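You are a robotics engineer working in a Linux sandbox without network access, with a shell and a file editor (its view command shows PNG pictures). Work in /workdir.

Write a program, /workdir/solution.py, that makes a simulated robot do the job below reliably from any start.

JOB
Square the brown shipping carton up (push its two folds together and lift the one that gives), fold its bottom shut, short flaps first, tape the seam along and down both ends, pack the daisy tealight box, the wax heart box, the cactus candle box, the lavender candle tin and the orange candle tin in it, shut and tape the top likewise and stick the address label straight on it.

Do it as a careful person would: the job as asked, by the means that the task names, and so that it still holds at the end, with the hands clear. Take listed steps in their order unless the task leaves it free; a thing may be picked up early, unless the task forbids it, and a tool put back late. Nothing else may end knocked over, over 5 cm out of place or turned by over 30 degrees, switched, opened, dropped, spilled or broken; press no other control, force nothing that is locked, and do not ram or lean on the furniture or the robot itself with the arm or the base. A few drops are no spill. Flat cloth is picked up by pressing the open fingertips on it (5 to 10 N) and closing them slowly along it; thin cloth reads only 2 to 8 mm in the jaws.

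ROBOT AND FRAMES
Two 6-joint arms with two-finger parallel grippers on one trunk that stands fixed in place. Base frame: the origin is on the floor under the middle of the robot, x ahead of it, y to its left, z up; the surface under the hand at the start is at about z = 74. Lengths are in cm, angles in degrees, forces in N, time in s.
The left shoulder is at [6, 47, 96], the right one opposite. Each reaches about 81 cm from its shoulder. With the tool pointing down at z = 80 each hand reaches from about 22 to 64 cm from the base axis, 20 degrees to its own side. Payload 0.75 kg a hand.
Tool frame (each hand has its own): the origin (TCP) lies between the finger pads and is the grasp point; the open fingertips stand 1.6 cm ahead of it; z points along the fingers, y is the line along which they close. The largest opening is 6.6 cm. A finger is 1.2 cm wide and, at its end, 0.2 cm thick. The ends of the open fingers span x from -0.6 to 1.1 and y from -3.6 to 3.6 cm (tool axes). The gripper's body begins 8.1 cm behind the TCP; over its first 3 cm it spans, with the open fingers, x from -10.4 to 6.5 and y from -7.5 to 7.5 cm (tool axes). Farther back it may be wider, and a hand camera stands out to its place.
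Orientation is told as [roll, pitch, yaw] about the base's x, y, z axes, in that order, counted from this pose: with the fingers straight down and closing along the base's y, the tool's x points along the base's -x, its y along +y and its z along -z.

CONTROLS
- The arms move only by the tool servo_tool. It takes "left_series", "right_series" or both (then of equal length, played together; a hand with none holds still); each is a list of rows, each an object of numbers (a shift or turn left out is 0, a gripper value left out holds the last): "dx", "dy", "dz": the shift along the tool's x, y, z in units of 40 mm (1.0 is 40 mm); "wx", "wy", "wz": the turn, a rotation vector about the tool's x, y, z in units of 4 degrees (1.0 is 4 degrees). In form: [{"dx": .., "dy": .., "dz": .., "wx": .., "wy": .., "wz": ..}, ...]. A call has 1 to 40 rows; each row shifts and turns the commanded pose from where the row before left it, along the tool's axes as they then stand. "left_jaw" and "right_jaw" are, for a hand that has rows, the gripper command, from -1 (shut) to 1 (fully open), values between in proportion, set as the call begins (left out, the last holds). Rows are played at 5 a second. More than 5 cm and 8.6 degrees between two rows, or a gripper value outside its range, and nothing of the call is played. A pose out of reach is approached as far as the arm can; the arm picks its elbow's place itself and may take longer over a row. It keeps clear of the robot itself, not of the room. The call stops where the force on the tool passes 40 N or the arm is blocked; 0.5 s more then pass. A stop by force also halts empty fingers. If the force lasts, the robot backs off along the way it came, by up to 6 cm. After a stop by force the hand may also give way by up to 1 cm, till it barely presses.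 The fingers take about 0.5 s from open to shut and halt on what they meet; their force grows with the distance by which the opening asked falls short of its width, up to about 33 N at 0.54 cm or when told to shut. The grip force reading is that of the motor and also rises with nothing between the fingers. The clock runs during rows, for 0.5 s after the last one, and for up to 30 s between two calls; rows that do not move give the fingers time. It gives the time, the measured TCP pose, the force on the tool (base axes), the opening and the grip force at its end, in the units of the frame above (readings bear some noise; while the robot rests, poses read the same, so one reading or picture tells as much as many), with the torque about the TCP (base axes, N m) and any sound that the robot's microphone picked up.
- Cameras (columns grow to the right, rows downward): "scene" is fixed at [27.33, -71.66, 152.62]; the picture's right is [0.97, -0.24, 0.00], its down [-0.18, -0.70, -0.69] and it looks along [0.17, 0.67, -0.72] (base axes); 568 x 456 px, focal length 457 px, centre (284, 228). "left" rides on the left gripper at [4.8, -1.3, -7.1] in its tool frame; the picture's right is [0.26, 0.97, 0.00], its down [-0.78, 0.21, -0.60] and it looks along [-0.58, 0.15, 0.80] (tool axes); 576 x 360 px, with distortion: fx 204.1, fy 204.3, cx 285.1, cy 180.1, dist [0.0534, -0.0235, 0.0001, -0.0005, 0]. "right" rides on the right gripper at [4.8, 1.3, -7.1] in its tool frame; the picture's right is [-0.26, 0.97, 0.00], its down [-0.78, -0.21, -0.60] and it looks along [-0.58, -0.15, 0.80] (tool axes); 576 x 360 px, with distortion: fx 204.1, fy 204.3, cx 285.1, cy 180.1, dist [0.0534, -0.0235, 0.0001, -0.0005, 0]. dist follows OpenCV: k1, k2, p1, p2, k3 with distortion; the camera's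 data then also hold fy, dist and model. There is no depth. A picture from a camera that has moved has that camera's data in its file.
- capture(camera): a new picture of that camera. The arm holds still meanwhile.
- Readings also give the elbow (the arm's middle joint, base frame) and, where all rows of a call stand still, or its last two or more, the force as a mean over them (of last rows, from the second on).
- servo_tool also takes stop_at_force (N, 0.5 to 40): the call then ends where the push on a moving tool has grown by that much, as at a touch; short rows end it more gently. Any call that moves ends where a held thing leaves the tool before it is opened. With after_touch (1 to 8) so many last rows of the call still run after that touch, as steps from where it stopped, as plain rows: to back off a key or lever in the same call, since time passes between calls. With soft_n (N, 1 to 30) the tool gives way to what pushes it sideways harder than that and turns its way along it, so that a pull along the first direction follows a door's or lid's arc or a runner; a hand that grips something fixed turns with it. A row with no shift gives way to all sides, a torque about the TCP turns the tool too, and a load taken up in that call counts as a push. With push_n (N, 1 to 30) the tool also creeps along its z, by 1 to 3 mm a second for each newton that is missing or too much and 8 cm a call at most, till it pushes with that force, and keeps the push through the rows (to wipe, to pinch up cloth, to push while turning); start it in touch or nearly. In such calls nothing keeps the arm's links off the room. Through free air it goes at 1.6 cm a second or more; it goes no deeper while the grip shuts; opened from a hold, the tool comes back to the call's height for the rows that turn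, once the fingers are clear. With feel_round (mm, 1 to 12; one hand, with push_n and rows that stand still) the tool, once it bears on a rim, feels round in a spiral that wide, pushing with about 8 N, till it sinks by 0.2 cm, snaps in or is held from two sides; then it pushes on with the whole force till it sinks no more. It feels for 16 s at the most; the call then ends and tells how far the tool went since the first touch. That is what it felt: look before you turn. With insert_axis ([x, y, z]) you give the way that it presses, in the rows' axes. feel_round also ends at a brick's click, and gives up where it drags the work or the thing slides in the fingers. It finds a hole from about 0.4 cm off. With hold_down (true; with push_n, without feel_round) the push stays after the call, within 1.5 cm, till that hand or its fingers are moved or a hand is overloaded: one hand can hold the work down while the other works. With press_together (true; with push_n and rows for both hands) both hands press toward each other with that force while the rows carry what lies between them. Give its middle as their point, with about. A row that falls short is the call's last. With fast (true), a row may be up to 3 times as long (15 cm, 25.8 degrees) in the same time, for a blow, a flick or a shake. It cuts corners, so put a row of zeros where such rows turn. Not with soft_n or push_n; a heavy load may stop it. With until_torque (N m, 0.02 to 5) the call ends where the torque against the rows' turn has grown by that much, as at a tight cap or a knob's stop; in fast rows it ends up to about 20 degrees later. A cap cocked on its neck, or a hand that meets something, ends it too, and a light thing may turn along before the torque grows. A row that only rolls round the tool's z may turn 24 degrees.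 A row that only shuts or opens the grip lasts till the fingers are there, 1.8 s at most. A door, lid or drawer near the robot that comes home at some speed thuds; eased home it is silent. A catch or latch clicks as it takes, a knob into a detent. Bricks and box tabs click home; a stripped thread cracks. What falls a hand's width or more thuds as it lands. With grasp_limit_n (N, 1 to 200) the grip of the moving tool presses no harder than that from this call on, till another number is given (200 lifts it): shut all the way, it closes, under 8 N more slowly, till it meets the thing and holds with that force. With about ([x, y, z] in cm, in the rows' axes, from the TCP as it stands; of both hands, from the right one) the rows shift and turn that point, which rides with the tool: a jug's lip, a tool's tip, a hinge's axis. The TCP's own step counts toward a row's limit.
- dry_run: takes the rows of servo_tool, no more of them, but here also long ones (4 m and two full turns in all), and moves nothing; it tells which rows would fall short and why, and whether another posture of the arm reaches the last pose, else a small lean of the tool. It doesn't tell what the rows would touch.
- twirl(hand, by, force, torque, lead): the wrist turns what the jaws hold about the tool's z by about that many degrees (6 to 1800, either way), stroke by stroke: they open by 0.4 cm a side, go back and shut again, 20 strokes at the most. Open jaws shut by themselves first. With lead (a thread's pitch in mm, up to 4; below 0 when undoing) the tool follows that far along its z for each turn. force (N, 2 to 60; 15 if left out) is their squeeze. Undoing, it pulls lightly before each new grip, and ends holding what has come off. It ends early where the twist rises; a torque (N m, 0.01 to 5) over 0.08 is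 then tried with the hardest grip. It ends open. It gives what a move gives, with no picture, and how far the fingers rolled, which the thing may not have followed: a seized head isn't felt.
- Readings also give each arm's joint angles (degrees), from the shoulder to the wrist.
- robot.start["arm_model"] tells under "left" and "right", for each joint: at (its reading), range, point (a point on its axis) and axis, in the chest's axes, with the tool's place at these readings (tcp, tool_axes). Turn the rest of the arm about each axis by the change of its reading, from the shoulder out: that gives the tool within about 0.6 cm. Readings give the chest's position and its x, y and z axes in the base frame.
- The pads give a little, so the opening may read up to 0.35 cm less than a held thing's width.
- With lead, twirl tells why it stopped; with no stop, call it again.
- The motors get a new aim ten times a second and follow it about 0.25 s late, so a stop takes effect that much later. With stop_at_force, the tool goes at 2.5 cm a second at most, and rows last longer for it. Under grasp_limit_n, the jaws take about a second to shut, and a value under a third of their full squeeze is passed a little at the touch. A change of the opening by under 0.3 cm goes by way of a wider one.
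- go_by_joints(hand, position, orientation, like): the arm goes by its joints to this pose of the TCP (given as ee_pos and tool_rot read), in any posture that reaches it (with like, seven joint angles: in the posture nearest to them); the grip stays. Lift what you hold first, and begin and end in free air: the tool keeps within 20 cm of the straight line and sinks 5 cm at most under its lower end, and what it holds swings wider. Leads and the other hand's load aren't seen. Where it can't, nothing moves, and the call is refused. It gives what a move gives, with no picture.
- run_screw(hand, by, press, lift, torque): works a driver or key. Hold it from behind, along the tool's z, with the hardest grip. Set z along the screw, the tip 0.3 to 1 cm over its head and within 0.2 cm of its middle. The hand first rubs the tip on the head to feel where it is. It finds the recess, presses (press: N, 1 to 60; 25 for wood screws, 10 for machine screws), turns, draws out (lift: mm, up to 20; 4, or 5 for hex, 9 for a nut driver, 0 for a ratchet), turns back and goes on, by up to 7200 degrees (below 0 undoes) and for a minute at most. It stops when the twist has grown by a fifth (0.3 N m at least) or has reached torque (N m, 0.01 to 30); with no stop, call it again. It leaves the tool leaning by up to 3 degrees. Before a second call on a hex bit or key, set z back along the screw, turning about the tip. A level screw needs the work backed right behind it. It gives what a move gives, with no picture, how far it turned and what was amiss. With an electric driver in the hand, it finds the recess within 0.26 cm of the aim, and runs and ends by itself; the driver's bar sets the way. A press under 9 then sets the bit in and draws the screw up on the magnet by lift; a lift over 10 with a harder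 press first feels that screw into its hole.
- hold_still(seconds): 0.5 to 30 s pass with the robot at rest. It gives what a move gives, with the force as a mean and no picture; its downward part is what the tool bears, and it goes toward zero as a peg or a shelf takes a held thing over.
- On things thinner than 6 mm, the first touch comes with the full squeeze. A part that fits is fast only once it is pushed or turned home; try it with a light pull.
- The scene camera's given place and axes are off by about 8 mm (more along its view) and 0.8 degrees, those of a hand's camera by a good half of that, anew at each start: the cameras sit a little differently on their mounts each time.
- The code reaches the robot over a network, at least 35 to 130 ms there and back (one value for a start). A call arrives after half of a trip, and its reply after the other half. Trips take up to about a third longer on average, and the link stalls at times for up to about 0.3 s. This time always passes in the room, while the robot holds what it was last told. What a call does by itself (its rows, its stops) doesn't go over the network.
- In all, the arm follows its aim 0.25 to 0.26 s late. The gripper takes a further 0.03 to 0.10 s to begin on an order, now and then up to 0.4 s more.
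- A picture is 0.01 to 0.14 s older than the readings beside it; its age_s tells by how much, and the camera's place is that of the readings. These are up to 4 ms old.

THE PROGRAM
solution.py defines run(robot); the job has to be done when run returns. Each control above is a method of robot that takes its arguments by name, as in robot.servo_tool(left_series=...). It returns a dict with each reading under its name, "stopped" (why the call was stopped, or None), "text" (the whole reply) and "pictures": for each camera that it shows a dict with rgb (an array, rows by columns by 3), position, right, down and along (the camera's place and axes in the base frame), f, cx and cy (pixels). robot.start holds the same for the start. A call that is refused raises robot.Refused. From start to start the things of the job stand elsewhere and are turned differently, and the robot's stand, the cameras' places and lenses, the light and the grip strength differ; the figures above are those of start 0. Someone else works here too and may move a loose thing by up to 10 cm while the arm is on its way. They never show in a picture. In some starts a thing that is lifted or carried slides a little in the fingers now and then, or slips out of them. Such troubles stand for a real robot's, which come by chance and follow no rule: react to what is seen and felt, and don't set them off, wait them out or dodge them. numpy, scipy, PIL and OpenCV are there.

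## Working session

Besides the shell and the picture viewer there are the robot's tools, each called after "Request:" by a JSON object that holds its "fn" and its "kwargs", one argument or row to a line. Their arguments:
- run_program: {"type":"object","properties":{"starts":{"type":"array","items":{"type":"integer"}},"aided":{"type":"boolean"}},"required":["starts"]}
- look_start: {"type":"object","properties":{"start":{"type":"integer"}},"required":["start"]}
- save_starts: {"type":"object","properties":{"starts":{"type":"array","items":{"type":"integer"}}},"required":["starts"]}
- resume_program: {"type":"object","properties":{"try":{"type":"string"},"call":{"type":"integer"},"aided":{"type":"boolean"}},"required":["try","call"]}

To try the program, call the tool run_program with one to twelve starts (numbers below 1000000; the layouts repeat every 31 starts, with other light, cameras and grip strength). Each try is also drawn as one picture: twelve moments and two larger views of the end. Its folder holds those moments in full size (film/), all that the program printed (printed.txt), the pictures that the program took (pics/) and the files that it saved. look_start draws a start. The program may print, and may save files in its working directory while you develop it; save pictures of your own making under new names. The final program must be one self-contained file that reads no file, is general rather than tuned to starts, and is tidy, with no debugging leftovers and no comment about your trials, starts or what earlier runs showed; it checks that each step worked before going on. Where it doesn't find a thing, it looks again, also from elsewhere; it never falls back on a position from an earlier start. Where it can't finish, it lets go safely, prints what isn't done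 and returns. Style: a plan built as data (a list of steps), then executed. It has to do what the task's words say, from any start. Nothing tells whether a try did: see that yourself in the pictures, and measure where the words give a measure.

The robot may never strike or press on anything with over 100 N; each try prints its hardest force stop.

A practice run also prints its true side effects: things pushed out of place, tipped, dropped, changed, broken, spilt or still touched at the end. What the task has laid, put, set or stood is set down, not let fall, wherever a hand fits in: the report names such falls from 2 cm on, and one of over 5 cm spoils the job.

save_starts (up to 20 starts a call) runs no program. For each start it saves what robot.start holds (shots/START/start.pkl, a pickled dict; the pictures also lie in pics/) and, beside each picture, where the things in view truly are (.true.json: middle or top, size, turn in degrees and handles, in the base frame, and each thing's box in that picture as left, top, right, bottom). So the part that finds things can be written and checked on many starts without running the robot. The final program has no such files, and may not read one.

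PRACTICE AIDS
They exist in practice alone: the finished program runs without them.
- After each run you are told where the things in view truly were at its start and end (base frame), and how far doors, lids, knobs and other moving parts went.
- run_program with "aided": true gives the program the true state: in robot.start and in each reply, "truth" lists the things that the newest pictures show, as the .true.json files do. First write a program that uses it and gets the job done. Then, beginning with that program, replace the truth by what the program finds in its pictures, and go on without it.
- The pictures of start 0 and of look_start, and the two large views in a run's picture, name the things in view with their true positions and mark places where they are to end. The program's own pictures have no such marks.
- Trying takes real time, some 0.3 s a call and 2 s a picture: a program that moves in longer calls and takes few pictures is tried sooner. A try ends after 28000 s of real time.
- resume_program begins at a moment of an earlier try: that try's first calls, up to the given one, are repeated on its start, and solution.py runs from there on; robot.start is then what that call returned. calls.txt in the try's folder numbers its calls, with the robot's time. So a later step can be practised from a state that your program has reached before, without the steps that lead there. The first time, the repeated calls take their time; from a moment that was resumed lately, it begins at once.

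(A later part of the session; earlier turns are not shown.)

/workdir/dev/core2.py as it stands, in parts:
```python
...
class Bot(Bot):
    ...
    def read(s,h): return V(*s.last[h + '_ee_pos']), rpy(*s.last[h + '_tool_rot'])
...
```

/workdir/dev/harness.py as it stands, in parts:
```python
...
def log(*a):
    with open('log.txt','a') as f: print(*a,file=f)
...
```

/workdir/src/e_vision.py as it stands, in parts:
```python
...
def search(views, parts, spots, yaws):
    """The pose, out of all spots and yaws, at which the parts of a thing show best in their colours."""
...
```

View /workdir/tmp/a.png

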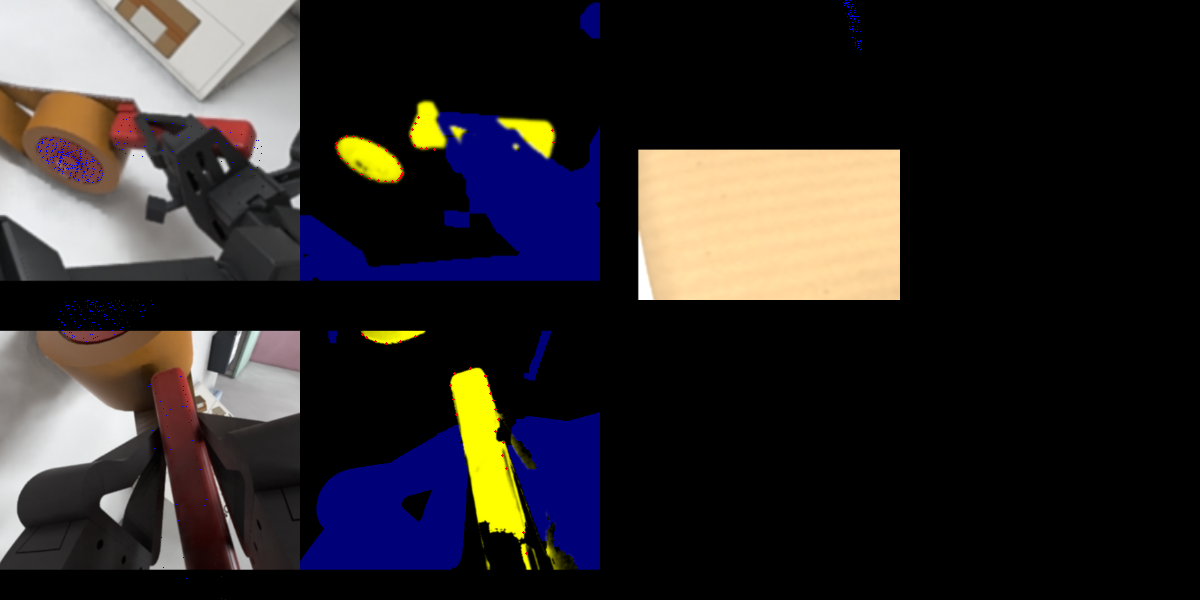

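```bash
cd /workdir; dev/b TRIES=3
```

```text
(no output)
```

Request:
{"fn": "run_program", "kwargs": {
  "starts": [62,65,71,72,75,82,83,85],
  "aided": true
}}

```text
start 62: the program ran to its end; ended at 1273 s after 619 calls; force stops 0; side effects: none; picture: runs/084_start62/film.png
truly, at the start (base frame, cm): brown shipping carton middle [44.3, -13.3, 74.2], turned -73.0 degrees; daisy tealight box middle [44.3, 22.4, 75.2], turned -118.0 degrees; brown shipping carton inside top [40.0, -14.6, 82.8], turned -73.0 degrees; wax heart box middle [33.8, 15.2, 75.3], turned 15.0 degrees; cactus candle box middle [48.7, 12.1, 76.0], turned 119.0 degrees; lavender candle tin middle [31.0, 5.6, 75.9], turned 174.0 degrees; orange candle tin middle [59.4, 23.6, 75.9], turned -81.0 degrees; address label middle [58.9, 12.2, 81.5], turned -92.0 degrees; brown shipping carton left bottom flap middle [34.6, -12.6, 74.9], turned to 0.0 degrees (shut 90.0, open 0.0); brown shipping carton front bottom flap middle [35.3, -16.1, 74.2], turned to 0.0 degrees (shut 90.0, open 0.0); brown shipping carton left wall middle [43.2, -10.0, 74.9], turned to 2.0 degrees (shut 90.0, open 0.0); brown shipping carton left top flap middle [51.8, -7.3, 74.9], turned to 0.0 degrees (shut 90.0, open 0.0); brown shipping carton front top flap middle [53.2, -10.5, 74.2], turned to 0.0 degrees (shut 90.0, open 0.0); brown shipping carton back bottom flap middle [40.4, -32.3, 75.2], turned to 0.0 degrees (shut 90.0, open 0.0); brown shipping carton back wall middle [49.3, -29.5, 75.2], turned to 178.0 degrees (shut 90.0, open 0.0); brown shipping carton right bottom flap middle [41.8, -35.6, 74.5], turned to -0.0 degrees (shut 90.0, open 0.0)
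truly, at the end (base frame, cm): brown shipping carton middle [46.5, -11.7, 79.2], turned -51.0 degrees; address label middle [35.6, -18.2, 84.5], turned -141.0 degrees; brown shipping carton back top flap middle [36.4, -19.9, 84.3], turned to 90.2 degrees (shut 90.0, open 0.0); brown shipping carton left top flap middle [34.8, -11.1, 83.9], turned to 90.0 degrees (shut 90.0, open 0.0); brown shipping carton back wall middle [33.1, -22.7, 79.2], turned to 89.8 degrees (shut 90.0, open 0.0); brown shipping carton right top flap middle [44.8, -23.3, 83.9], turned to 90.0 degrees (shut 90.0, open 0.0); brown shipping carton front top flap middle [43.2, -14.5, 84.3], turned to 90.2 degrees (shut 90.0, open 0.0); brown shipping carton left wall middle [32.1, -7.8, 79.2], turned to 90.2 degrees (shut 90.0, open 0.0); brown shipping carton right wall middle [47.5, -26.6, 79.2], turned to 90.2 degrees (shut 90.0, open 0.0)
truly, parts that move: brown shipping carton left bottom flap turns from 90 (shut) to 0 (open) degrees: 0 at the start, 0 to 150.4 on the way, 89.8 at the end; brown shipping carton front bottom flap turns from 90 (shut) to 0 (open) degrees: 0 at the start, 0 to 90.5 on the way, 90 at the end; brown shipping carton left wall turns from 90 (shut) to 0 (open) degrees: 2 at the start, 2 to 135 on the way, 90.2 at the end; brown shipping carton left top flap turns from 90 (shut) to 0 (open) degrees: 0 at the start, 0 to 141.5 on the way, 90 at the end; brown shipping carton front top flap turns from 90 (shut) to 0 (open) degrees: 0 at the start, -83.4 to 90.3 on the way, 90.2 at the end; brown shipping carton back bottom flap turns from 90 (shut) to 0 (open) degrees: 0 at the start, 0 to 90.4 on the way, 90 at the end; brown shipping carton back wall turns from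 90 (shut) to 0 (open) degrees: 178 at the start, 45 to 178 on the way, 89.8 at the end; brown shipping carton right bottom flap turns from 90 (shut) to 0 (open) degrees: -0 at the start, -0 to 155.8 on the way, 89.8 at the end

start 65: the program ran to its end; ended at 1552 s after 732 calls; force stops 0; side effects: none; picture: runs/084_start65/film.png
truly, at the start (base frame, cm): brown shipping carton middle [49.8, -2.7, 74.2], turned -79.0 degrees; daisy tealight box middle [49.2, 28.1, 75.2], turned -32.0 degrees; brown shipping carton inside top [45.4, -3.5, 82.8], turned -79.0 degrees; wax heart box middle [37.0, 28.3, 75.3], turned 90.0 degrees; cactus candle box middle [40.9, 14.6, 76.0], turned 174.0 degrees; lavender candle tin middle [52.3, 18.1, 75.9], turned -145.0 degrees; orange candle tin middle [63.7, 30.6, 75.9], turned 106.0 degrees; address label middle [64.4, 18.6, 81.5], turned -105.0 degrees; brown shipping carton front bottom flap middle [40.6, -4.4, 74.2], turned to 0.0 degrees (shut 90.0, open 0.0); brown shipping carton left bottom flap middle [40.3, -0.9, 74.9], turned to 0.0 degrees (shut 90.0, open 0.0); brown shipping carton back bottom flap middle [43.7, -21.1, 75.2], turned to 0.0 degrees (shut 90.0, open 0.0); brown shipping carton right bottom flap middle [44.7, -24.5, 74.5], turned to -0.0 degrees (shut 90.0, open 0.0); brown shipping carton left wall middle [49.2, 0.8, 74.9], turned to 2.0 degrees (shut 90.0, open 0.0); brown shipping carton back wall middle [52.9, -19.4, 75.2], turned to 178.0 degrees (shut 90.0, open 0.0); label feeder middle [66.9, 17.9, 77.7], turned -105.0 degrees; brown shipping carton right wall middle [53.6, -22.9, 74.5], turned to 2.0 degrees (shut 90.0, open 0.0)
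truly, at the end (base frame, cm): brown shipping carton middle [46.1, -11.4, 79.2], turned -50.0 degrees; address label middle [35.0, -18.0, 84.5], turned -140.0 degrees; brown shipping carton back top flap middle [36.1, -19.7, 84.3], turned to 90.3 degrees (shut 90.0, open 0.0); brown shipping carton left top flap middle [34.4, -10.9, 83.9], turned to 90.0 degrees (shut 90.0, open 0.0); brown shipping carton back wall middle [32.8, -22.5, 79.2], turned to 90.2 degrees (shut 90.0, open 0.0); brown shipping carton right top flap middle [44.4, -23.0, 83.9], turned to 90.0 degrees (shut 90.0, open 0.0); brown shipping carton front top flap middle [42.8, -14.1, 84.3], turned to 90.2 degrees (shut 90.0, open 0.0); brown shipping carton left wall middle [31.6, -7.5, 79.2], turned to 89.8 degrees (shut 90.0, open 0.0); brown shipping carton right wall middle [47.2, -26.3, 79.2], turned to 89.8 degrees (shut 90.0, open 0.0)
truly, parts that move: brown shipping carton front bottom flap turns from 90 (shut) to 0 (open) degrees: 0 at the start, 0 to 90.6 on the way, 90 at the end; brown shipping carton left bottom flap turns from 90 (shut) to 0 (open) degrees: 0 at the start, 0 to 155.9 on the way, 89.8 at the end; brown shipping carton back bottom flap turns from 90 (shut) to 0 (open) degrees: 0 at the start, 0 to 90.6 on the way, 90 at the end; brown shipping carton right bottom flap turns from 90 (shut) to 0 (open) degrees: -0 at the start, -0 to 153.5 on the way, 89.8 at the end; brown shipping carton left wall turns from 90 (shut) to 0 (open) degrees: 2 at the start, 2 to 135 on the way, 89.8 at the end; brown shipping carton back wall turns from 90 (shut) to 0 (open) degrees: 178 at the start, 45 to 178 on the way, 90.2 at the end; brown shipping carton right wall turns from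 90 (shut) to 0 (open) degrees: 2 at the start, 2 to 135 on the way, 89.8 at the end; brown shipping carton left top flap turns from 90 (shut) to 0 (open) degrees: 0 at the start, 0 to 141.5 on the way, 90 at the end

start 71: the program ran to its end; ended at 1334 s after 668 calls; force stops 0; side effects: none; picture: runs/084_start71/film.png
truly, at the start (base frame, cm): brown shipping carton middle [41.8, -23.6, 74.2], turned -74.0 degrees; daisy tealight box middle [39.7, 15.6, 75.2], turned 93.0 degrees; brown shipping carton inside top [37.5, -24.8, 82.8], turned -74.0 degrees; wax heart box middle [30.1, 13.8, 75.3], turned -80.0 degrees; cactus candle box middle [31.2, 2.4, 76.0], turned -76.0 degrees; lavender candle tin middle [45.0, 0.9, 75.9], turned -30.0 degrees; orange candle tin middle [56.1, 13.6, 75.9], turned -94.0 degrees; address label middle [56.6, 1.5, 81.5], turned -91.0 degrees; brown shipping carton back wall middle [46.6, -39.9, 75.2], turned to 178.0 degrees (shut 90.0, open 0.0); brown shipping carton back top flap middle [55.6, -37.2, 75.2], turned to 0.0 degrees (shut 90.0, open 0.0); brown shipping carton back bottom flap middle [37.6, -42.5, 75.2], turned to 0.0 degrees (shut 90.0, open 0.0); brown shipping carton left wall middle [40.8, -20.2, 74.9], turned to 2.0 degrees (shut 90.0, open 0.0); brown shipping carton front top flap middle [50.8, -20.9, 74.2], turned to 0.0 degrees (shut 90.0, open 0.0); brown shipping carton front bottom flap middle [32.8, -26.2, 74.2], turned to 0.0 degrees (shut 90.0, open 0.0); brown shipping carton left top flap middle [49.4, -17.6, 74.9], turned to 0.0 degrees (shut 90.0, open 0.0); brown shipping carton left bottom flap middle [32.2, -22.7, 74.9], turned to 0.0 degrees (shut 90.0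, open 0.0)
truly, at the end (base frame, cm): brown shipping carton middle [46.8, -11.9, 79.2], turned -52.0 degrees; address label middle [35.5, -18.2, 84.5], turned -142.0 degrees; brown shipping carton right top flap middle [44.8, -23.5, 83.9], turned to 90.0 degrees (shut 90.0, open 0.0); brown shipping carton back top flap middle [36.6, -19.9, 84.3], turned to 90.3 degrees (shut 90.0, open 0.0); brown shipping carton right wall middle [47.4, -26.9, 79.2], turned to 89.5 degrees (shut 90.0, open 0.0); brown shipping carton back wall middle [33.2, -22.6, 79.2], turned to 90.5 degrees (shut 90.0, open 0.0); brown shipping carton front top flap middle [43.4, -14.5, 84.3], turned to 90.2 degrees (shut 90.0, open 0.0); red tape gun middle [55.9, -61.5, 76.9], turned 3.0 degrees; brown shipping carton left top flap middle [35.2, -11.0, 83.9], turned to 90.0 degrees (shut 90.0, open 0.0)
truly, parts that move: brown shipping carton back wall turns from 90 (shut) to 0 (open) degrees: 178 at the start, 45 to 178 on the way, 90.5 at the end; brown shipping carton back top flap turns from 90 (shut) to 0 (open) degrees: 0 at the start, -90.3 to 90.3 on the way, 90.3 at the end; brown shipping carton back bottom flap turns from 90 (shut) to 0 (open) degrees: 0 at the start, -1.5 to 90.3 on the way, 90 at the end; brown shipping carton left wall turns from 90 (shut) to 0 (open) degrees: 2 at the start, 2 to 135 on the way, 89.5 at the end; brown shipping carton front top flap turns from 90 (shut) to 0 (open) degrees: 0 at the start, -82.4 to 90.3 on the way, 90.2 at the end; brown shipping carton front bottom flap turns from 90 (shut) to 0 (open) degrees: 0 at the start, -0.6 to 90.4 on the way, 90 at the end; brown shipping carton left top flap turns from 90 (shut) to 0 (open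) degrees: 0 at the start, 0 to 141.6 on the way, 90 at the end; brown shipping carton left bottom flap turns from 90 (shut) to 0 (open) degrees: 0 at the start, 0 to 156 on the way, 89.8 at the end

start 72: the program ran to its end; ended at 1589 s after 786 calls; force stops 0; side effects: none; picture: runs/084_start72/film.png
truly, at the start (base frame, cm): brown shipping carton middle [49.8, -3.5, 74.2], turned -90.0 degrees; daisy tealight box middle [45.3, 27.0, 75.2], turned -87.0 degrees; brown shipping carton inside top [45.3, -3.5, 82.8], turned -90.0 degrees; wax heart box middle [37.3, 30.6, 75.3], turned -7.0 degrees; cactus candle box middle [32.7, 14.9, 76.0], turned -177.0 degrees; lavender candle tin middle [47.9, 13.5, 75.9], turned 88.0 degrees; orange candle tin middle [59.6, 30.8, 75.9], turned 119.0 degrees; address label middle [60.8, 18.0, 81.5], turned -90.0 degrees; brown shipping carton left bottom flap middle [40.8, 0.0, 74.9], turned to 0.0 degrees (shut 90.0, open 0.0); brown shipping carton front bottom flap middle [40.4, -3.5, 74.2], turned to 0.0 degrees (shut 90.0, open 0.0); brown shipping carton back bottom flap middle [40.4, -20.5, 75.2], turned to 0.0 degrees (shut 90.0, open 0.0); brown shipping carton left wall middle [49.8, 0.0, 74.9], turned to 2.0 degrees (shut 90.0, open 0.0); brown shipping carton right bottom flap middle [40.8, -24.0, 74.5], turned to -0.0 degrees (shut 90.0, open 0.0); brown shipping carton back wall middle [49.8, -20.5, 75.2], turned to 178.0 degrees (shut 90.0, open 0.0); label feeder middle [63.4, 18.0, 77.7], turned -90.0 degrees; brown shipping carton right wall middle [49.8, -24.0, 74.5], turned to 2.0 degrees (shut 90.0, open 0.0)
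truly, at the end (base frame, cm): brown shipping carton middle [47.5, -11.4, 79.2], turned -50.0 degrees; address label middle [36.6, -18.2, 84.5], turned -140.0 degrees; brown shipping carton back top flap middle [37.4, -19.8, 84.3], turned to 90.3 degrees (shut 90.0, open 0.0); brown shipping carton left top flap middle [35.8, -10.9, 83.9], turned to 90.0 degrees (shut 90.0, open 0.0); brown shipping carton back wall middle [34.1, -22.5, 79.2], turned to 90.1 degrees (shut 90.0, open 0.0); brown shipping carton left wall middle [33.0, -7.6, 79.2], turned to 89.9 degrees (shut 90.0, open 0.0); brown shipping carton front top flap middle [44.1, -14.2, 84.3], turned to 90.2 degrees (shut 90.0, open 0.0); brown shipping carton right top flap middle [45.8, -23.0, 83.9], turned to 90.0 degrees (shut 90.0, open 0.0)
truly, parts that move: brown shipping carton left bottom flap turns from 90 (shut) to 0 (open) degrees: 0 at the start, 0 to 152.3 on the way, 89.8 at the end; brown shipping carton front bottom flap turns from 90 (shut) to 0 (open) degrees: 0 at the start, 0 to 90.5 on the way, 90 at the end; brown shipping carton back bottom flap turns from 90 (shut) to 0 (open) degrees: 0 at the start, 0 to 90.4 on the way, 90 at the end; brown shipping carton left wall turns from 90 (shut) to 0 (open) degrees: 2 at the start, 2 to 135 on the way, 89.9 at the end; brown shipping carton right bottom flap turns from 90 (shut) to 0 (open) degrees: -0 at the start, -0 to 154.3 on the way, 89.8 at the end; brown shipping carton back wall turns from 90 (shut) to 0 (open) degrees: 178 at the start, 45 to 178 on the way, 90.1 at the end; brown shipping carton right wall turns from 90 (shut) to 0 (open) degrees: 2 at the start, 2 to 135 on the way, 89.9 at the end; brown shipping carton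 left top flap turns from 90 (shut) to 0 (open) degrees: 0 at the start, 0 to 141.3 on the way, 90 at the end

start 75: the program ran to its end; ended at 1576 s after 774 calls; force stops 0; side effects: none; picture: runs/084_start75/film.png
truly, at the start (base frame, cm): brown shipping carton middle [49.4, -13.3, 74.2], turned -97.0 degrees; daisy tealight box middle [48.8, 23.9, 75.2], turned 166.0 degrees; brown shipping carton inside top [45.0, -12.7, 82.8], turned -97.0 degrees; wax heart box middle [30.3, 23.1, 75.3], turned -76.0 degrees; cactus candle box middle [40.4, 5.3, 76.0], turned 30.0 degrees; lavender candle tin middle [41.5, 14.6, 75.9], turned -127.0 degrees; orange candle tin middle [61.2, 24.4, 75.9], turned -178.0 degrees; address label middle [55.6, 11.6, 81.5], turned -120.0 degrees; brown shipping carton left bottom flap middle [41.0, -8.7, 74.9], turned to 0.0 degrees (shut 90.0, open 0.0); brown shipping carton front bottom flap middle [40.1, -12.1, 74.2], turned to 0.0 degrees (shut 90.0, open 0.0); brown shipping carton left wall middle [49.9, -9.8, 74.9], turned to 2.0 degrees (shut 90.0, open 0.0); brown shipping carton back bottom flap middle [37.9, -29.0, 75.2], turned to 0.0 degrees (shut 90.0, open 0.0); brown shipping carton back wall middle [47.2, -30.2, 75.2], turned to 178.0 degrees (shut 90.0, open 0.0); brown shipping carton left top flap middle [58.8, -11.0, 74.9], turned to 0.0 degrees (shut 90.0, open 0.0); brown shipping carton front top flap middle [58.7, -14.5, 74.2], turned to 0.0 degrees (shut 90.0, open 0.0); label feeder middle [57.8, 10.3, 77.7], turned -120.0 degrees
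truly, at the end (base frame, cm): brown shipping carton middle [46.4, -11.1, 79.2], turned -49.0 degrees; address label middle [35.8, -18.1, 84.5], turned -140.0 degrees; brown shipping carton right top flap middle [45.0, -22.6, 83.9], turned to 90.0 degrees (shut 90.0, open 0.0); brown shipping carton back top flap middle [36.5, -19.5, 84.3], turned to 90.3 degrees (shut 90.0, open 0.0); red tape gun middle [54.1, -51.5, 76.9], turned 12.0 degrees; brown shipping carton right wall middle [47.8, -25.9, 79.2], turned to 90.4 degrees (shut 90.0, open 0.0); brown shipping carton back wall middle [33.2, -22.4, 79.2], turned to 89.6 degrees (shut 90.0, open 0.0); brown shipping carton front top flap middle [43.2, -13.9, 84.3], turned to 90.2 degrees (shut 90.0, open 0.0); brown shipping carton left wall middle [31.8, -7.5, 79.2], turned to 90.4 degrees (shut 90.0, open 0.0); brown shipping carton left top flap middle [34.6, -10.8, 83.9], turned to 90.0 degrees (shut 90.0, open 0.0)
truly, parts that move: brown shipping carton left bottom flap turns from 90 (shut) to 0 (open) degrees: 0 at the start, 0 to 155.5 on the way, 89.7 at the end; brown shipping carton front bottom flap turns from 90 (shut) to 0 (open) degrees: 0 at the start, 0 to 90.4 on the way, 90 at the end; brown shipping carton left wall turns from 90 (shut) to 0 (open) degrees: 2 at the start, 2 to 135 on the way, 90.4 at the end; brown shipping carton back bottom flap turns from 90 (shut) to 0 (open) degrees: 0 at the start, 0 to 90.4 on the way, 90 at the end; brown shipping carton back wall turns from 90 (shut) to 0 (open) degrees: 178 at the start, 45 to 178 on the way, 89.6 at the end; brown shipping carton left top flap turns from 90 (shut) to 0 (open) degrees: 0 at the start, 0 to 141.5 on the way, 90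 at the end; brown shipping carton front top flap turns from 90 (shut) to 0 (open) degrees: 0 at the start, -84.5 to 90.3 on the way, 90.2 at the end; brown shipping carton back top flap turns from 90 (shut) to 0 (open) degrees: 0 at the start, -89.5 to 90.3 on the way, 90.3 at the end

start 82: the program ran to its end; ended at 1497 s after 746 calls; force stops 0; side effects: none; picture: runs/084_start82/film.png
truly, at the start (base frame, cm): brown shipping carton middle [37.3, -20.1, 74.2], turned -65.0 degrees; daisy tealight box middle [39.7, 14.1, 75.2], turned -81.0 degrees; brown shipping carton inside top [33.2, -22.0, 82.8], turned -65.0 degrees; wax heart box middle [29.7, 13.4, 75.3], turned 89.0 degrees; cactus candle box middle [31.8, 1.3, 76.0], turned 94.0 degrees; lavender candle tin middle [45.3, 2.0, 75.9], turned 132.0 degrees; orange candle tin middle [48.6, 14.5, 75.9], turned -14.0 degrees; address label middle [60.1, 4.8, 81.5], turned -126.0 degrees; brown shipping carton back wall middle [44.4, -35.5, 75.2], turned to 178.0 degrees (shut 90.0, open 0.0); brown shipping carton back top flap middle [52.9, -31.6, 75.2], turned to 0.0 degrees (shut 90.0, open 0.0); brown shipping carton back bottom flap middle [35.9, -39.5, 75.2], turned to 0.0 degrees (shut 90.0, open 0.0); brown shipping carton front top flap middle [45.8, -16.2, 74.2], turned to 0.0 degrees (shut 90.0, open 0.0); brown shipping carton left wall middle [35.8, -16.9, 74.9], turned to 2.0 degrees (shut 90.0, open 0.0); brown shipping carton front bottom flap middle [28.7, -24.1, 74.2], turned to 0.0 degrees (shut 90.0, open 0.0); brown shipping carton left top flap middle [43.9, -13.2, 74.9], turned to 0.0 degrees (shut 90.0, open 0.0); brown shipping carton left bottom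 flap middle [27.6, -20.7, 74.9], turned to 0.0 degrees (shut 90.0, open 0.0)
truly, at the end (base frame, cm): brown shipping carton middle [46.1, -11.3, 79.2], turned -51.0 degrees; address label middle [35.1, -18.1, 84.5], turned -141.0 degrees; red tape gun middle [47.4, -55.7, 76.9], turned 4.0 degrees; brown shipping carton right top flap middle [44.4, -23.0, 83.9], turned to 90.0 degrees (shut 90.0, open 0.0); brown shipping carton back top flap middle [36.1, -19.7, 84.3], turned to 90.3 degrees (shut 90.0, open 0.0); brown shipping carton right wall middle [47.1, -26.3, 79.2], turned to 89.5 degrees (shut 90.0, open 0.0); brown shipping carton back wall middle [32.8, -22.4, 79.2], turned to 90.5 degrees (shut 90.0, open 0.0); brown shipping carton front top flap middle [42.8, -14.1, 84.3], turned to 90.2 degrees (shut 90.0, open 0.0)
truly, parts that move: brown shipping carton back wall turns from 90 (shut) to 0 (open) degrees: 178 at the start, 45 to 178 on the way, 90.5 at the end; brown shipping carton back top flap turns from 90 (shut) to 0 (open) degrees: 0 at the start, -87.8 to 90.3 on the way, 90.3 at the end; brown shipping carton back bottom flap turns from 90 (shut) to 0 (open) degrees: 0 at the start, 0 to 90.4 on the way, 90 at the end; brown shipping carton front top flap turns from 90 (shut) to 0 (open) degrees: 0 at the start, -85 to 90.3 on the way, 90.2 at the end; brown shipping carton left wall turns from 90 (shut) to 0 (open) degrees: 2 at the start, 2 to 135 on the way, 89.5 at the end; brown shipping carton front bottom flap turns from 90 (shut) to 0 (open) degrees: 0 at the start, 0 to 90.4 on the way, 90 at the end; brown shipping carton left top flap turns from 90 (shut) to 0 (open) degrees: 0 at the start, 0 to 141.5 on the way, 90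 at the end; brown shipping carton left bottom flap turns from 90 (shut) to 0 (open) degrees: 0 at the start, 0 to 156.1 on the way, 89.8 at the end

start 83: the program ran to its end; ended at 1489 s after 736 calls; force stops 0; side effects: none; picture: runs/084_start83/film.png
truly, at the start (base frame, cm): daisy tealight box middle [40.4, 10.0, 75.2], turned 85.0 degrees; brown shipping carton inside top [46.7, -18.0, 82.8], turned -96.0 degrees; wax heart box middle [30.9, 9.6, 75.3], turned -54.0 degrees; cactus candle box middle [32.2, -2.2, 76.0], turned -49.0 degrees; lavender candle tin middle [47.1, -1.5, 75.9], turned -106.0 degrees; orange candle tin middle [51.3, 14.8, 75.9], turned 28.0 degrees; address label middle [55.8, 3.0, 81.5], turned -90.0 degrees; brown shipping carton front bottom flap middle [41.8, -17.5, 74.2], turned to 0.0 degrees (shut 90.0, open 0.0); brown shipping carton left bottom flap middle [42.6, -14.1, 74.9], turned to 0.0 degrees (shut 90.0, open 0.0); brown shipping carton back bottom flap middle [40.1, -34.4, 75.2], turned to 0.0 degrees (shut 90.0, open 0.0); label feeder middle [58.4, 3.0, 77.7], turned -90.0 degrees; brown shipping carton right bottom flap middle [40.1, -38.0, 74.5], turned to -0.0 degrees (shut 90.0, open 0.0); brown shipping carton left wall middle [51.5, -15.0, 74.9], turned to 2.0 degrees (shut 90.0, open 0.0); brown shipping carton back wall middle [49.4, -35.4, 75.2], turned to 178.0 degrees (shut 90.0, open 0.0); brown shipping carton right wall middle [49.0, -38.9, 74.5], turned to 2.0 degrees (shut 90.0, open 0.0); brown shipping carton left top flap middle [60.5, -15.9, 74.9], turned to 0.0 degrees (shut 90.0, open 0.0)
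truly, at the end (base frame, cm): brown shipping carton middle [46.2, -12.1, 79.2], turned -50.0 degrees; address label middle [35.6, -18.5, 84.5], turned -139.0 degrees; brown shipping carton back top flap middle [36.1, -20.4, 84.3], turned to 90.2 degrees (shut 90.0, open 0.0); brown shipping carton left top flap middle [34.4, -11.6, 83.9], turned to 90.0 degrees (shut 90.0, open 0.0); brown shipping carton back wall middle [32.8, -23.2, 79.2], turned to 89.6 degrees (shut 90.0, open 0.0); brown shipping carton front top flap middle [42.9, -14.9, 84.3], turned to 90.2 degrees (shut 90.0, open 0.0); brown shipping carton left wall middle [31.6, -8.3, 79.2], turned to 90.4 degrees (shut 90.0, open 0.0); brown shipping carton right top flap middle [44.6, -23.6, 83.9], turned to 90.0 degrees (shut 90.0, open 0.0); brown shipping carton right wall middle [47.3, -26.9, 79.2], turned to 90.4 degrees (shut 90.0, open 0.0)
truly, parts that move: brown shipping carton front bottom flap turns from 90 (shut) to 0 (open) degrees: 0 at the start, 0 to 90.3 on the way, 90 at the end; brown shipping carton left bottom flap turns from 90 (shut) to 0 (open) degrees: 0 at the start, 0 to 154.5 on the way, 89.7 at the end; brown shipping carton back bottom flap turns from 90 (shut) to 0 (open) degrees: 0 at the start, 0 to 90.3 on the way, 90 at the end; brown shipping carton right bottom flap turns from 90 (shut) to 0 (open) degrees: -0 at the start, -0 to 149.8 on the way, 89.7 at the end; brown shipping carton left wall turns from 90 (shut) to 0 (open) degrees: 2 at the start, 2 to 135 on the way, 90.4 at the end; brown shipping carton back wall turns from 90 (shut) to 0 (open) degrees: 178 at the start, 45 to 178 on the way, 89.6 at the end; brown shipping carton right wall turns from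 90 (shut) to 0 (open) degrees: 2 at the start, 2 to 135 on the way, 90.4 at the end; brown shipping carton left top flap turns from 90 (shut) to 0 (open) degrees: 0 at the start, 0 to 141.5 on the way, 90 at the end

start 85: the program ran to its end; ended at 838 s after 389 calls; force stops 4, the hardest at 40 N; side effects: order lights is still touched; order lights does not stay where it was left; picture: runs/084_start85/film.png
truly, at the start (base frame, cm): brown shipping carton middle [33.6, -16.0, 74.2], turned -75.0 degrees; daisy tealight box middle [36.7, 13.6, 75.2], turned 92.0 degrees; brown shipping carton inside top [29.3, -17.1, 82.8], turned -75.0 degrees; wax heart box middle [29.1, 18.8, 75.3], turned -86.0 degrees; cactus candle box middle [30.8, 4.1, 76.0], turned 165.0 degrees; lavender candle tin middle [39.9, 4.4, 75.9], turned 172.0 degrees; orange candle tin middle [51.8, 20.1, 75.9], turned 46.0 degrees; address label middle [49.1, 7.5, 81.5], turned -90.0 degrees; label feeder middle [51.7, 7.5, 77.7], turned -90.0 degrees; brown shipping carton left top flap middle [41.4, -10.2, 74.9], turned to 0.0 degrees (shut 90.0, open 0.0); brown shipping carton left bottom flap middle [24.0, -14.9, 74.9], turned to 0.0 degrees (shut 90.0, open 0.0); brown shipping carton left wall middle [32.7, -12.6, 74.9], turned to 2.0 degrees (shut 90.0, open 0.0); brown shipping carton front bottom flap middle [24.6, -18.4, 74.2], turned to 0.0 degrees (shut 90.0, open 0.0); brown shipping carton front top flap middle [42.7, -13.5, 74.2], turned to 0.0 degrees (shut 90.0, open 0.0); brown shipping carton back bottom flap middle [29.1, -34.8, 75.2], turned to 0.0 degrees (shut 90.0, open 0.0); brown shipping carton back wall middle [38.1, -32.3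, 75.2], turned to 178.0 degrees (shut 90.0, open 0.0)
truly, at the end (base frame, cm): brown shipping carton middle [48.4, -18.5, 79.2], turned -76.0 degrees; daisy tealight box middle [41.0, -17.8, 89.5], turned -96.0 degrees; brown shipping carton inside top [40.0, -20.6, 74.8], turned -76.0 degrees; wax heart box middle [29.1, 18.8, 75.3], turned -86.0 degrees; lavender candle tin middle [60.8, 18.2, 75.9], turned 128.0 degrees; orange candle tin middle [51.8, 20.1, 75.9], turned 46.0 degrees; address label middle [49.7, 7.8, 81.5], turned -92.0 degrees; brown shipping carton left top flap middle [37.2, -8.9, 88.2], turned to -0.0 degrees (shut 90.0, open 0.0); brown shipping carton front top flap middle [51.5, -17.8, 87.2], turned to -47.4 degrees (shut 90.0, open 0.0); brown shipping carton back top flap middle [28.5, -23.8, 87.1], turned to -49.6 degrees (shut 90.0, open 0.0); brown shipping carton left wall middle [37.2, -8.9, 79.2], turned to 88.7 degrees (shut 90.0, open 0.0); brown shipping carton back wall middle [31.7, -23.0, 79.2], turned to 91.3 degrees (shut 90.0, open 0.0); brown shipping carton right top flap middle [43.0, -32.6, 88.2], turned to 0.1 degrees (shut 90.0, open 0.0); brown shipping carton left bottom flap middle [38.3, -13.1, 74.6], turned to 89.9 degrees (shut 90.0, open 0.0); brown shipping carton front bottom flap middle [44.3, -19.5, 74.2], turned to 90.2 degrees (shut 90.0, open 0.0); brown shipping carton back bottom flap middle [35.9, -22.0, 74.2], turned to 90.1 degrees (shut 90.0, open 0.0)
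truly, parts that move: brown shipping carton left top flap turns from 90 (shut) to 0 (open) degrees: 0 at the start, 0 to 0 on the way, -0 at the end; brown shipping carton left bottom flap turns from 90 (shut) to 0 (open) degrees: 0 at the start, 0 to 150.2 on the way, 89.9 at the end; brown shipping carton left wall turns from 90 (shut) to 0 (open) degrees: 2 at the start, 2 to 135 on the way, 88.7 at the end; brown shipping carton front bottom flap turns from 90 (shut) to 0 (open) degrees: 0 at the start, 0 to 90.3 on the way, 90.2 at the end; brown shipping carton front top flap turns from 90 (shut) to 0 (open) degrees: 0 at the start, -84.7 to 5.9 on the way, -47.4 at the end; brown shipping carton back bottom flap turns from 90 (shut) to 0 (open) degrees: 0 at the start, 0 to 90.3 on the way, 90.1 at the end; brown shipping carton back wall turns from 90 (shut) to 0 (open) degrees: 178 at the start, 45 to 178 on the way, 91.3 at the end; brown shipping carton back top flap turns from 90 (shut) to 0 (open) degrees: 0 at the start, -88.1 to 1.5 on the way, -49.6 at the end
```

```bash
cd /workdir; dev/tr 084 | cut -c1-200; grep popped runs/084*/log.txt | cut -c6-
```

```text
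#### runs/084_start62
FINISHED
wall 1159 cpu 77
#### runs/084_start65
  [311 t=707.0 step 14:] #320 !!TROUBLE the wax heart box has been moved pack/hand_over/shift_good/pick_up/confirm d=[0 0.2 -0] dyaw=0 tilt 90 lW 89 rW 89 B:?,?,?,? T:0,0,-49,-50
  [570 t=1196.6 step 21:]  TEXT 592 ['heard: snap, rip']
  [570 t=1196.6 step 21:] #595 !!TROUBLE the tape has parted tape_seam/roll d=[0.2 0.1 -0] dyaw=1 tilt 90 lW 90 rW 90 B:?,?,?,? T:88,88,53,53
FINISHED
wall 1446 cpu 99
#### runs/084_start71
  [46 t=107.0 step 2:] #54 !!TROUBLE the cactus candle box has been moved make_room/shift_good/pick_up/confirm d=[-0.2 0.3 0] dyaw=-1 tilt 0 lW 2 B:0,?,0,0 T:0,?,0,?
FINISHED
wall 1242 cpu 80
#### runs/084_start72
  [146 t=340.0 step 8:]  TEXT 164 ['heard: rip, snap, rip']
  [146 t=340.0 step 8:] #167 !!TROUBLE the tape has parted tape_seam/roll d=[-0 -0.4 0] dyaw=1 tilt 90 lW 89 rW 89 B:92,93,79,79 T:?,?,?,?
  [205 t=465.2 step 8:]  TEXT 225 ['heard: snap, rip']
  [205 t=465.2 step 8:] #228 !!TROUBLE the tape has parted tape_seam/roll d=[-0.1 -0.5 0] dyaw=1 tilt 90 lW 89 rW 89 B:92,93,79,79 T:?,?,?,?
FINISHED
wall 1431 cpu 95
#### runs/084_start75
  [146 t=347.6 step 8:] #188 !!TROUBLE the blade does not cut the tape tape_seam/finish/cut d=[0.2 -0.8 0] dyaw=1 tilt 90 lW 92 B:94,?,90,90 T:0,?,?,0
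FINISHED
wall 1412 cpu 97
#### runs/084_start82
  [584 t=1151.6 step 21:]  TEXT 602 ['heard: snap, rip']
  [584 t=1151.6 step 21:]  TEXT 605 ['heard: snap, rip']
  [584 t=1151.6 step 21:] #608 !!TROUBLE the tape has parted tape_seam/run/stick/roll d=[0.7 0.7 -0] dyaw=0 tilt 90 lW 90 rW 90 B:?,?,?,? T:89,?,79,79
FINISHED
wall 1393 cpu 86
#### runs/084_start83
  [425 t=886.9 step 15:] #430 !!TROUBLE the cactus candle box has been moved pack/hand_over/shift_good/pick_up/hover_over d=[-0.5 0.2 -0] dyaw=1 tilt 90 lW 92 B:90,?,90,? T:0,?,-47,-51
FINISHED
wall 1344 cpu 91
#### runs/084_start85
  [271 t=622.2 step 13:] #289 !!TROUBLE the daisy tealight box has been moved pack/pick_up/hover_over d=[0.1 -0.1 -0] dyaw=0 tilt 90 lW 89 B:90,?,90,90 T:0,?,-47,?
  [271 t=622.2 step 13:] #309 !!TROUBLE a move ended early: stopped in row 4 (left hand) pack/hand_over/shift_good/pick_up/settle/move/stroke/play d=[0.2 -0.1 -0] dyaw=0 tilt 90 lW 89 B:90,?,90,90 T:0
  [271 t=622.2 step 13:] #336 !!TROUBLE a move ended early: stopped in row 5 (right hand) pack/lower_in/travel/play d=[0.2 -0.1 -0] dyaw=0 tilt 90 lW 89 B:90,?,90,90 T:0,?,-47,?
  [271 t=622.2 step 13:] #339 !!TROUBLE a move ended early: stopped in row 5 (right hand) back_off/move/stroke/play d=[0.2 -0.1 -0] dyaw=0 tilt 90 lW 89 B:90,?,90,90 T:0,?,-47,?
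  [271 t=622.2 step 13:] #342 !!TROUBLE a move ended early: stopped in row 11 (right hand) let_go/put_back/move/stroke/play d=[0.2 -0.1 -0] dyaw=0 tilt 90 lW 89 B:90,?,90,90 T:0,?,-47,?
FAILED pack the daisy tealight box
wall 763 cpu 67
084_start62/log.txt:   popped [-0.4  0.  -0.2] [0.1 0.9 0.8]
084_start65/log.txt:   popped [ 0.2 -0.1 -0. ] [-0.2  0.6  0.8]
084_start71/log.txt:   popped [-0.2  0.1 -0.1] [-0.1  0.5  0.6]
084_start72/log.txt:   popped [0.1 0.  0.1] [0.3 0.4 1.2]
084_start75/log.txt:   popped [ 0.  -0.1  0.1] [0.  0.5 0.7]
084_start82/log.txt:   popped [-0.5 -0.1 -0.1] [0.2 0.4 0.7]
084_start83/log.txt:   popped [-0.5 -0.1 -0.1] [0.2 0.3 0.6]
084_start85/log.txt:   popped [-0.5 -0.1 -0.1] [0.3 0.3 0.7]
```

```bash
cd /workdir && f(){ grep -v "^   find\|^   carton" runs/084_start$1/log.txt | grep -B$3 -m$2 "TROUBLE the \(tape\|blade\)" | cut -c1-150; echo; }; f 65 1 9; f 72 2 9; f 82 1 14; f 75 1 19
```

```text
#580 hang [-0.3  0.1 -0.1] [ 0. -3. -0.] 27.9
#581 hang [-0.3  0.  -0. ] [ 0. -4. -0.] 14.5
#582 hang [-0.3  0.1 -0. ] [ 1. -3. -0.] 28.5
   in hand [-0.48 -0.02 -0.3  -0.02  0.77 -0.16]
#589 tape ready est [-14.8  -0.6   0.5] -58 true [-14.7   1.3   0.5] -58 rips 0   d=[ 0.2  0.1 -0. ] dyaw=1
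#590 tape [-12.4   0.4 -90.  -58.    4.    0.    0. ] est [-13.4  -0.8   1.4] -58 true [-13.3   1.2   1.1] -58 rips 1  
#591 tape [-12.4   2.  -90.  -60.    4.    2.    0. ] est [-13.3  -0.6   3.6] -61 true [-13.3   1.4   2.8] -59 rips 0  
  TEXT 592 ['heard: snap, rip']
#592 tape [-11.2   5.2   0.  -22.    7.    2.    0. ] est [-11.1  -1.4   6.5] -22 true [-10.8   0.5   6.5] -23 rips 1 SNAP 
#595 !!TROUBLE the tape has parted tape_seam/roll  d=[ 0.2  0.1 -0. ] dyaw=1 tilt 90 lW 90 rW 90 B:?,?,?,? T:88,88,53,53

#153 hang [-0.6  0.1 -0.6] [ 0. -3. -0.] 22.8
#154 hang [-0.5  0.2 -0.5] [ 0. -3. -0.] 14.0
#155 hang [-0.5  0.1 -0.6] [ 0. -3. -0.] 22.8
   in hand [-0.44 -0.05 -0.38 -0.05 -2.95 -0.05]
#161 tape ready est [-15.   -0.6   0. ] -57 true [-14.8  -0.7  -0.2] -57 rips 0   d=[-0.  -0.3  0. ] dyaw=1
#162 tape [-12.4   0.4 -90.  -58.    4.    0.    0. ] est [-13.3  -0.6   1.4] -58 true [-13.4  -0.4   0.6] -57 rips 1  
#163 tape [-12.4   2.  -90.  -60.    4.    2.    0. ] est [-13.   -0.6   3.3] -61 true [-13.4  -0.1   1.7] -57 rips 0  
  TEXT 164 ['heard: rip, snap, rip']
#164 tape [-11.2   5.2   0.  -22.    7.    2.    0. ] est [-10.8  -1.5   6.6] -22 true [-10.3  -0.8   6.4] -24 rips 2 SNAP 
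#167 !!TROUBLE the tape has parted tape_seam/roll  d=[-0.  -0.4  0. ] dyaw=1 tilt 90 lW 89 rW 89 B:92,93,79,79 T:?,?,?,?
--
#214 hang [-0.5  0.1 -0.5] [ 0. -4. -0.] 23.4
#215 hang [-0.4  0.1 -0.4] [ 1. -3. -1.] 13.8
#216 hang [-0.5  0.1 -0.4] [ 0. -3. -0.] 22.8
   in hand [-0.36 -0.03 -0.3  -0.01 -3.37 -0.06]
#222 tape ready est [-15.2  -0.5   0.1] -57 true [-15.1  -0.4  -0.1] -57 rips 0  
#223 tape [-12.4   0.4 -90.  -58.    4.    0.    0. ] est [-13.3  -0.6   1.4] -58 true [-13.5  -0.2   0.7] -57 rips 1  
#224 tape [-12.4   2.  -90.  -60.    4.    2.    0. ] est [-12.8  -0.6   3.5] -62 true [-13.3   0.1   1.7] -57 rips 0  
  TEXT 225 ['heard: snap, rip']
#225 tape [-11.2   5.2   0.  -22.    7.    2.    0. ] est [-10.7  -1.4   6.6] -23 true [-10.2  -0.    6.5] -24 rips 1 SNAP 
#228 !!TROUBLE the tape has parted tape_seam/roll  d=[-0.1 -0.5  0. ] dyaw=1 tilt 90 lW 89 rW 89 B:92,93,79,79 T:?,?,?,?

== mark 584 t=1151.6 cpu=73 next 21: tape the top
   gun tilt [35.  0.] 0.8
#592 hang [ 0.1 -0.2  0.5] [ 0. -6.  1.] 28.3
#593 hang [ 0.1 -0.2  0.4] [-0. -4.  0.] 13.7
#594 hang [ 0.2 -0.2  0.5] [ 0. -4. -0.] 27.6
   in hand [-0.38 -0.03 -0.17 -0.09 -5.08 -0.28]
#600 tape ready est [-15.2  -0.5   0.5] -58 true [-14.2   1.1  -0. ] -59 rips 0   d=[ 0.7  0.7 -0. ] dyaw=-0
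#601 tape [-12.4   0.4 -90.  -58.    4.    0.    0. ] est [-13.4  -0.7   1.1] -58 true [-12.9   1.1  -0.1] -56 rips 1  
  TEXT 602 ['heard: snap, rip']
#602 tape [-12.4   2.  -90.  -60.    4.    2.    0. ] est [-13.   -0.7   3.6] -60 true [-12.9   1.9   1.3] -55 rips 1 SNAP 
#603 tape [-11.2   5.2   0.  -22.    7.    2.    0. ] est [-11.9  -1.3   6.8] -20 true [-12.2   1.7   5.8] -18 rips 0  
#604 tape [ -8.6   5.2   0.  -15.    9.    0.7   0. ] est [-11.2  -1.3   6.8] -10 true [-12.1   2.1   5.8] -6 rips 0  
  TEXT 605 ['heard: snap, rip']
#605 tape [ -8.6   5.2   0.  -15.   10.5   0.7   0. ] est [-8.8 -1.3  6.7] -14 true [-7.   1.5  6.5] -18 rips 1 SNAP 
#608 !!TROUBLE the tape has parted tape_seam/run/stick/roll  d=[ 0.7  0.7 -0. ] dyaw=-0 tilt 90 lW 90 rW 90 B:?,?,?,? T:89,?,79,79

#166 tape [-11.2   5.2   0.  -22.    7.    2.    0. ] est [-10.8  -1.3   6.6] -23 true [-10.3  -1.1   6.5] -23 rips 1  
#167 tape [ -8.6   5.2   0.  -15.    9.    0.7   0. ] est [-9.  -1.1  6.6] -14 true [-8.4 -0.9  6.4] -15 rips 1  
#168 tape [ -5.3   5.2   0.  -15.    9.    0.7   0. ] est [-5.7 -1.2  6.6] -14 true [-5.1 -0.9  6.5] -15 rips 1  
#169 tape [ -2.    5.2   0.  -15.    9.    0.7   0. ] est [-2.3 -1.2  6.5] -14 true [-1.6 -0.8  6.5] -15 rips 1  
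   beside 1.6 21.0
#174 tape [  1.2   5.2   0.  -15.    9.    0.7   0. ] est [ 0.8 -1.2  6.4] -14 true [ 1.6 -0.7  6.5] -15 rips 1  
#175 tape [  4.4   5.2   0.  -15.    9.    0.7   0. ] est [ 3.9 -1.1  6.5] -14 true [ 4.7 -0.7  6.5] -15 rips 1  
#176 tape [  7.6   5.2   0.  -15.    9.    0.7   0. ] est [ 7.1 -1.   6.4] -14 true [ 7.7 -0.5  6.5] -15 rips 1  
#177 tape [ 10.6   5.2   0.  -15.    9.    0.7   0. ] est [10.1 -1.5  6.4] -14 true [10.8 -1.   6.5] -15 rips 1  
#178 tape [ 10.6   5.2   0.  -40.    4.5   1.    0. ] est [10.6 -1.2  6.3] -39 true [11.4 -0.6  6.6] -41 rips 0  
#179 tape [ 10.6   5.2   0.  -48.    4.5   1.    0. ] est [10.5 -2.2  8.1] -48 true [11.2 -1.   8.3] -49 rips 0  
#180 tape [ 10.6   5.2   0.  -52.    4.5   1.    0. ] est [10.4 -2.5  8.9] -52 true [10.9 -0.9  8.9] -52 rips 0  
#181 tape [ 10.6   5.2   0.  -56.    4.5   1.    0. ] est [10.1 -3.   9.8] -56 true [10.6 -1.1  9.8] -56 rips 0  
#182 tape [ 10.6   5.2   0.  -60.    4.5   1.    0. ] est [ 9.7 -3.4 10.6] -61 true [10.2 -0.7 10.8] -61 rips 0  
#183 tape [ 10.6   5.2   0.  -40.    7.    1.    0. ] est [10.2 -1.4  6.1] -38 true [11.  -0.2  6.6] -40 rips 0  
#184 tape [ 10.6   5.2   0.  -48.    7.    1.    0. ] est [10.2 -2.1  7.6] -46 true [10.8 -0.4  8. ] -47 rips 0  
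#185 tape [ 10.6   5.2   0.  -52.    7.    1.    0. ] est [10.1 -2.6  8.5] -50 true [10.7 -0.5  8.9] -52 rips 0  
#186 tape [ 10.6   5.2   0.  -56.    7.    1.    0. ] est [ 9.8 -3.1  9.4] -55 true [10.4 -0.7  9.8] -56 rips 0  
#187 tape [ 10.6   5.2   0.  -60.    7.    1.    0. ] est [ 9.4 -3.5 10.3] -59 true [10.  -0.7 10.8] -61 rips 0  
#188 !!TROUBLE the blade does not cut the tape tape_seam/finish/cut  d=[ 0.2 -0.8  0. ] dyaw=1 tilt 90 lW 92 B:94,?,90,90 T:0,?,?,0
```

```bash
cd /workdir && cat > tmp/t3.py <<'E'
import re,glob
o=[]
for f in sorted(glob.glob('/workdir/runs/07[89]*/log.txt')+glob.glob('/workdir/runs/08[0124]*/log.txt')):
    run=f.split('/')[-2]; L=[l for l in open(f).read().split('\n') if ' tape ' in l and 'est' in l or 'next 21' in l]
    top=0
    for i,l in enumerate(L):
        if 'next 21' in l: top=1
        if 'tape ready' in l:
            s=''
            for k in L[i+1:i+4]:
                m=re.search(r'true \[([^\]]*)\] (\S+) rips (\d) ?(SNAP)?',k)
                if m: p=m[1].split(); s+=f'{p[2] if float(p[2])<5 else p[0]}{"r"*int(m[3])}{"S" if m[4] else ""} '
            o.append(f"{run[1:3]}/{run[9:]}{'bt'[top]} {s}")
print('| '.join(o))
E
python3 tmp/t3.py
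```

```text
78/34b 1.4r -11.rr -8.7r | 78/34t 0.8r -11.1rr -8.8r | 78/34t 1.2r -11.1rr -8.7r | 78/35b 1.3r -10.9r -8.5r | 78/35t 1.4r -11.3rr -8.9r | 78/36b 1.2r -10.8rr -8.4r | 78/36t 1.r -11.1rr -8.9r | 78/37b 1.5r -11.2r -8.6r | 78/39b 1.r -10.5rr -8.4r | 78/39t 0.7r -10.4rr -8.1r | 78/41b 1.2r -10.7rr -8.4r | 78/43b 1.2r -10.7rr -8.5r | 78/43t 1.3r -10.6rr -8.5r | 79/36b 1.2r -11.1rr -8.4r | 79/36t 0.6r -10.8rr -8.7r | 79/37b 1.3r -11.2rr -8.9r | 79/37t 1.4r -11.2rr -8.8r | 79/38b 1.2r -10.9rr -8.3r | 79/41b 0.8r -10.9rr -8.6r | 79/44b 1.2r -10.8rr -8.6r | 79/44t 1.4r -11.1rr -8.8r | 79/45b 1.3r -11.4r -8.9r | 79/46b 1.2r -11.rr -8.3r | 79/47b 1.r -10.3rr -8.1r | 79/47t 1.r -10.7rr -8.2r | 80/38b 1.r -10.7rr -8.4r | 80/38t 1.2r -11.rr -8.8r | 80/41b 0.5r 3.9r 3.1r | 80/41b 0.9r -10.6rr -8.5r | 80/45b 1.2r -11.2rr -8.5r | 80/45t 1.4r -10.8rr -8.6r | 80/46b 1.2r 4.3r 3.7r | 80/46b 0.7r 4.1r 3.2r | 80/46b 1.4r -10.8rr -8.5r | 80/46t 1.6r -10.9rr -8.7r | 80/48b 1.4r -11.7rr -9.4r | 80/48t 1.5r -11.4rr -9.4r | 80/49b 0.9r -12.5 -12.5 | 80/49b 1.2r -10.6rr -8.5r | 80/49t 1.3r -10.7r -8.6r | 80/50b 1.4r -11.2r -8.6r | 80/50t 1.2r -10.8rrr -8.4r | 80/51b 1.2r -10.9rr -8.6r | 81/32b 0.4r -11.5rrr -9.r | 81/32t 0.9r -11.7rr -9.6r | 81/33b 0.4r -10.5rr -8.5r | 81/33t -0.1r -10.4rrrS | 81/33t 0.2r -10.8rr -8.3r | 81/40b 0.6r -11.rr -8.4r | 81/40t 0.8r -11.2rr -8.9r | 81/42b 0.4r -10.2rr -8.r | 81/42t 0.4r -10.4rr -8.2r | 81/51b 0.6r -11.2rr -8.8r | 81/51t 0.1r -10.9rrS | 81/51t 0.3 0.1 0.1 | 81/51t 0.r -10.7rr -8.5r | 81/52b -0.6 -1.3 -1.7 | 81/52b -0.3r -12.4rr -12.5 | 81/53b 0.3r -11.rr -8.7r | 81/53t 0.6r -10.9rr -8.7r | 82/55b 0.7r 1.7 -9.6rr | 82/55t -0.7r 0.5rS -12.2rrr | 82/55t 0.7r 2.2r -10.1r | 82/56b 0.7r 1.5r -10.1r | 82/56t 0.7r 2.1r -12.1r | 82/57b 0.9r 2.5r -10.2r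 | 82/57t 1.2r 3.1r -10.2rr | 82/58b 1.r 2.6 -10.4r | 82/58t 0.8r 2.5 -10.3rr | 82/59b 0.5r 2.r -10.4rr | 82/59t 1.r 2.3r -10.7rr | 82/60b 1.r 2.4r -10.2rr | 82/60t 0.8r 1.8r -9.9rr | 82/61b 1.2r 3.r -10.8r | 82/61t 1.3r 3.1 -11.1r | 84/62b 1.1r 2.2 -10.9rr | 84/62t 1.2r 2.7 -10.7rr | 84/65b 1.5r 3.3 -10.7r | 84/65t 1.1r 2.8 -10.8rS | 84/65t 1.1r 2.9 -10.7rr | 84/71b 1.2r 2.6 -10.6r | 84/71t 1.2r 3.r -10.4rr | 84/72b 0.6r 1.7 -10.3rrS | 84/72b 0.7r 1.7 -10.2rS | 84/72b 0.7r 1.6 -10.5rr | 84/72t 1.r 2.r -10.3rr | 84/75b 1.1r 2.8r -10.3r | 84/75b 1.3r 3.r -10.4rr | 84/75t 0.6r 1.9r -10.1rr | 84/82b 0.4r 1.9 -9.4r | 84/82t -0.1r 1.3rS -12.2 | 84/82t 1.4r 3.3 -10.1rr | 84/83b 0.8r 2.3r -10.7r | 84/83t 1.1r 2.5r -10.7rr | 84/85b 0.6r 1.9r -10.3rr 
```

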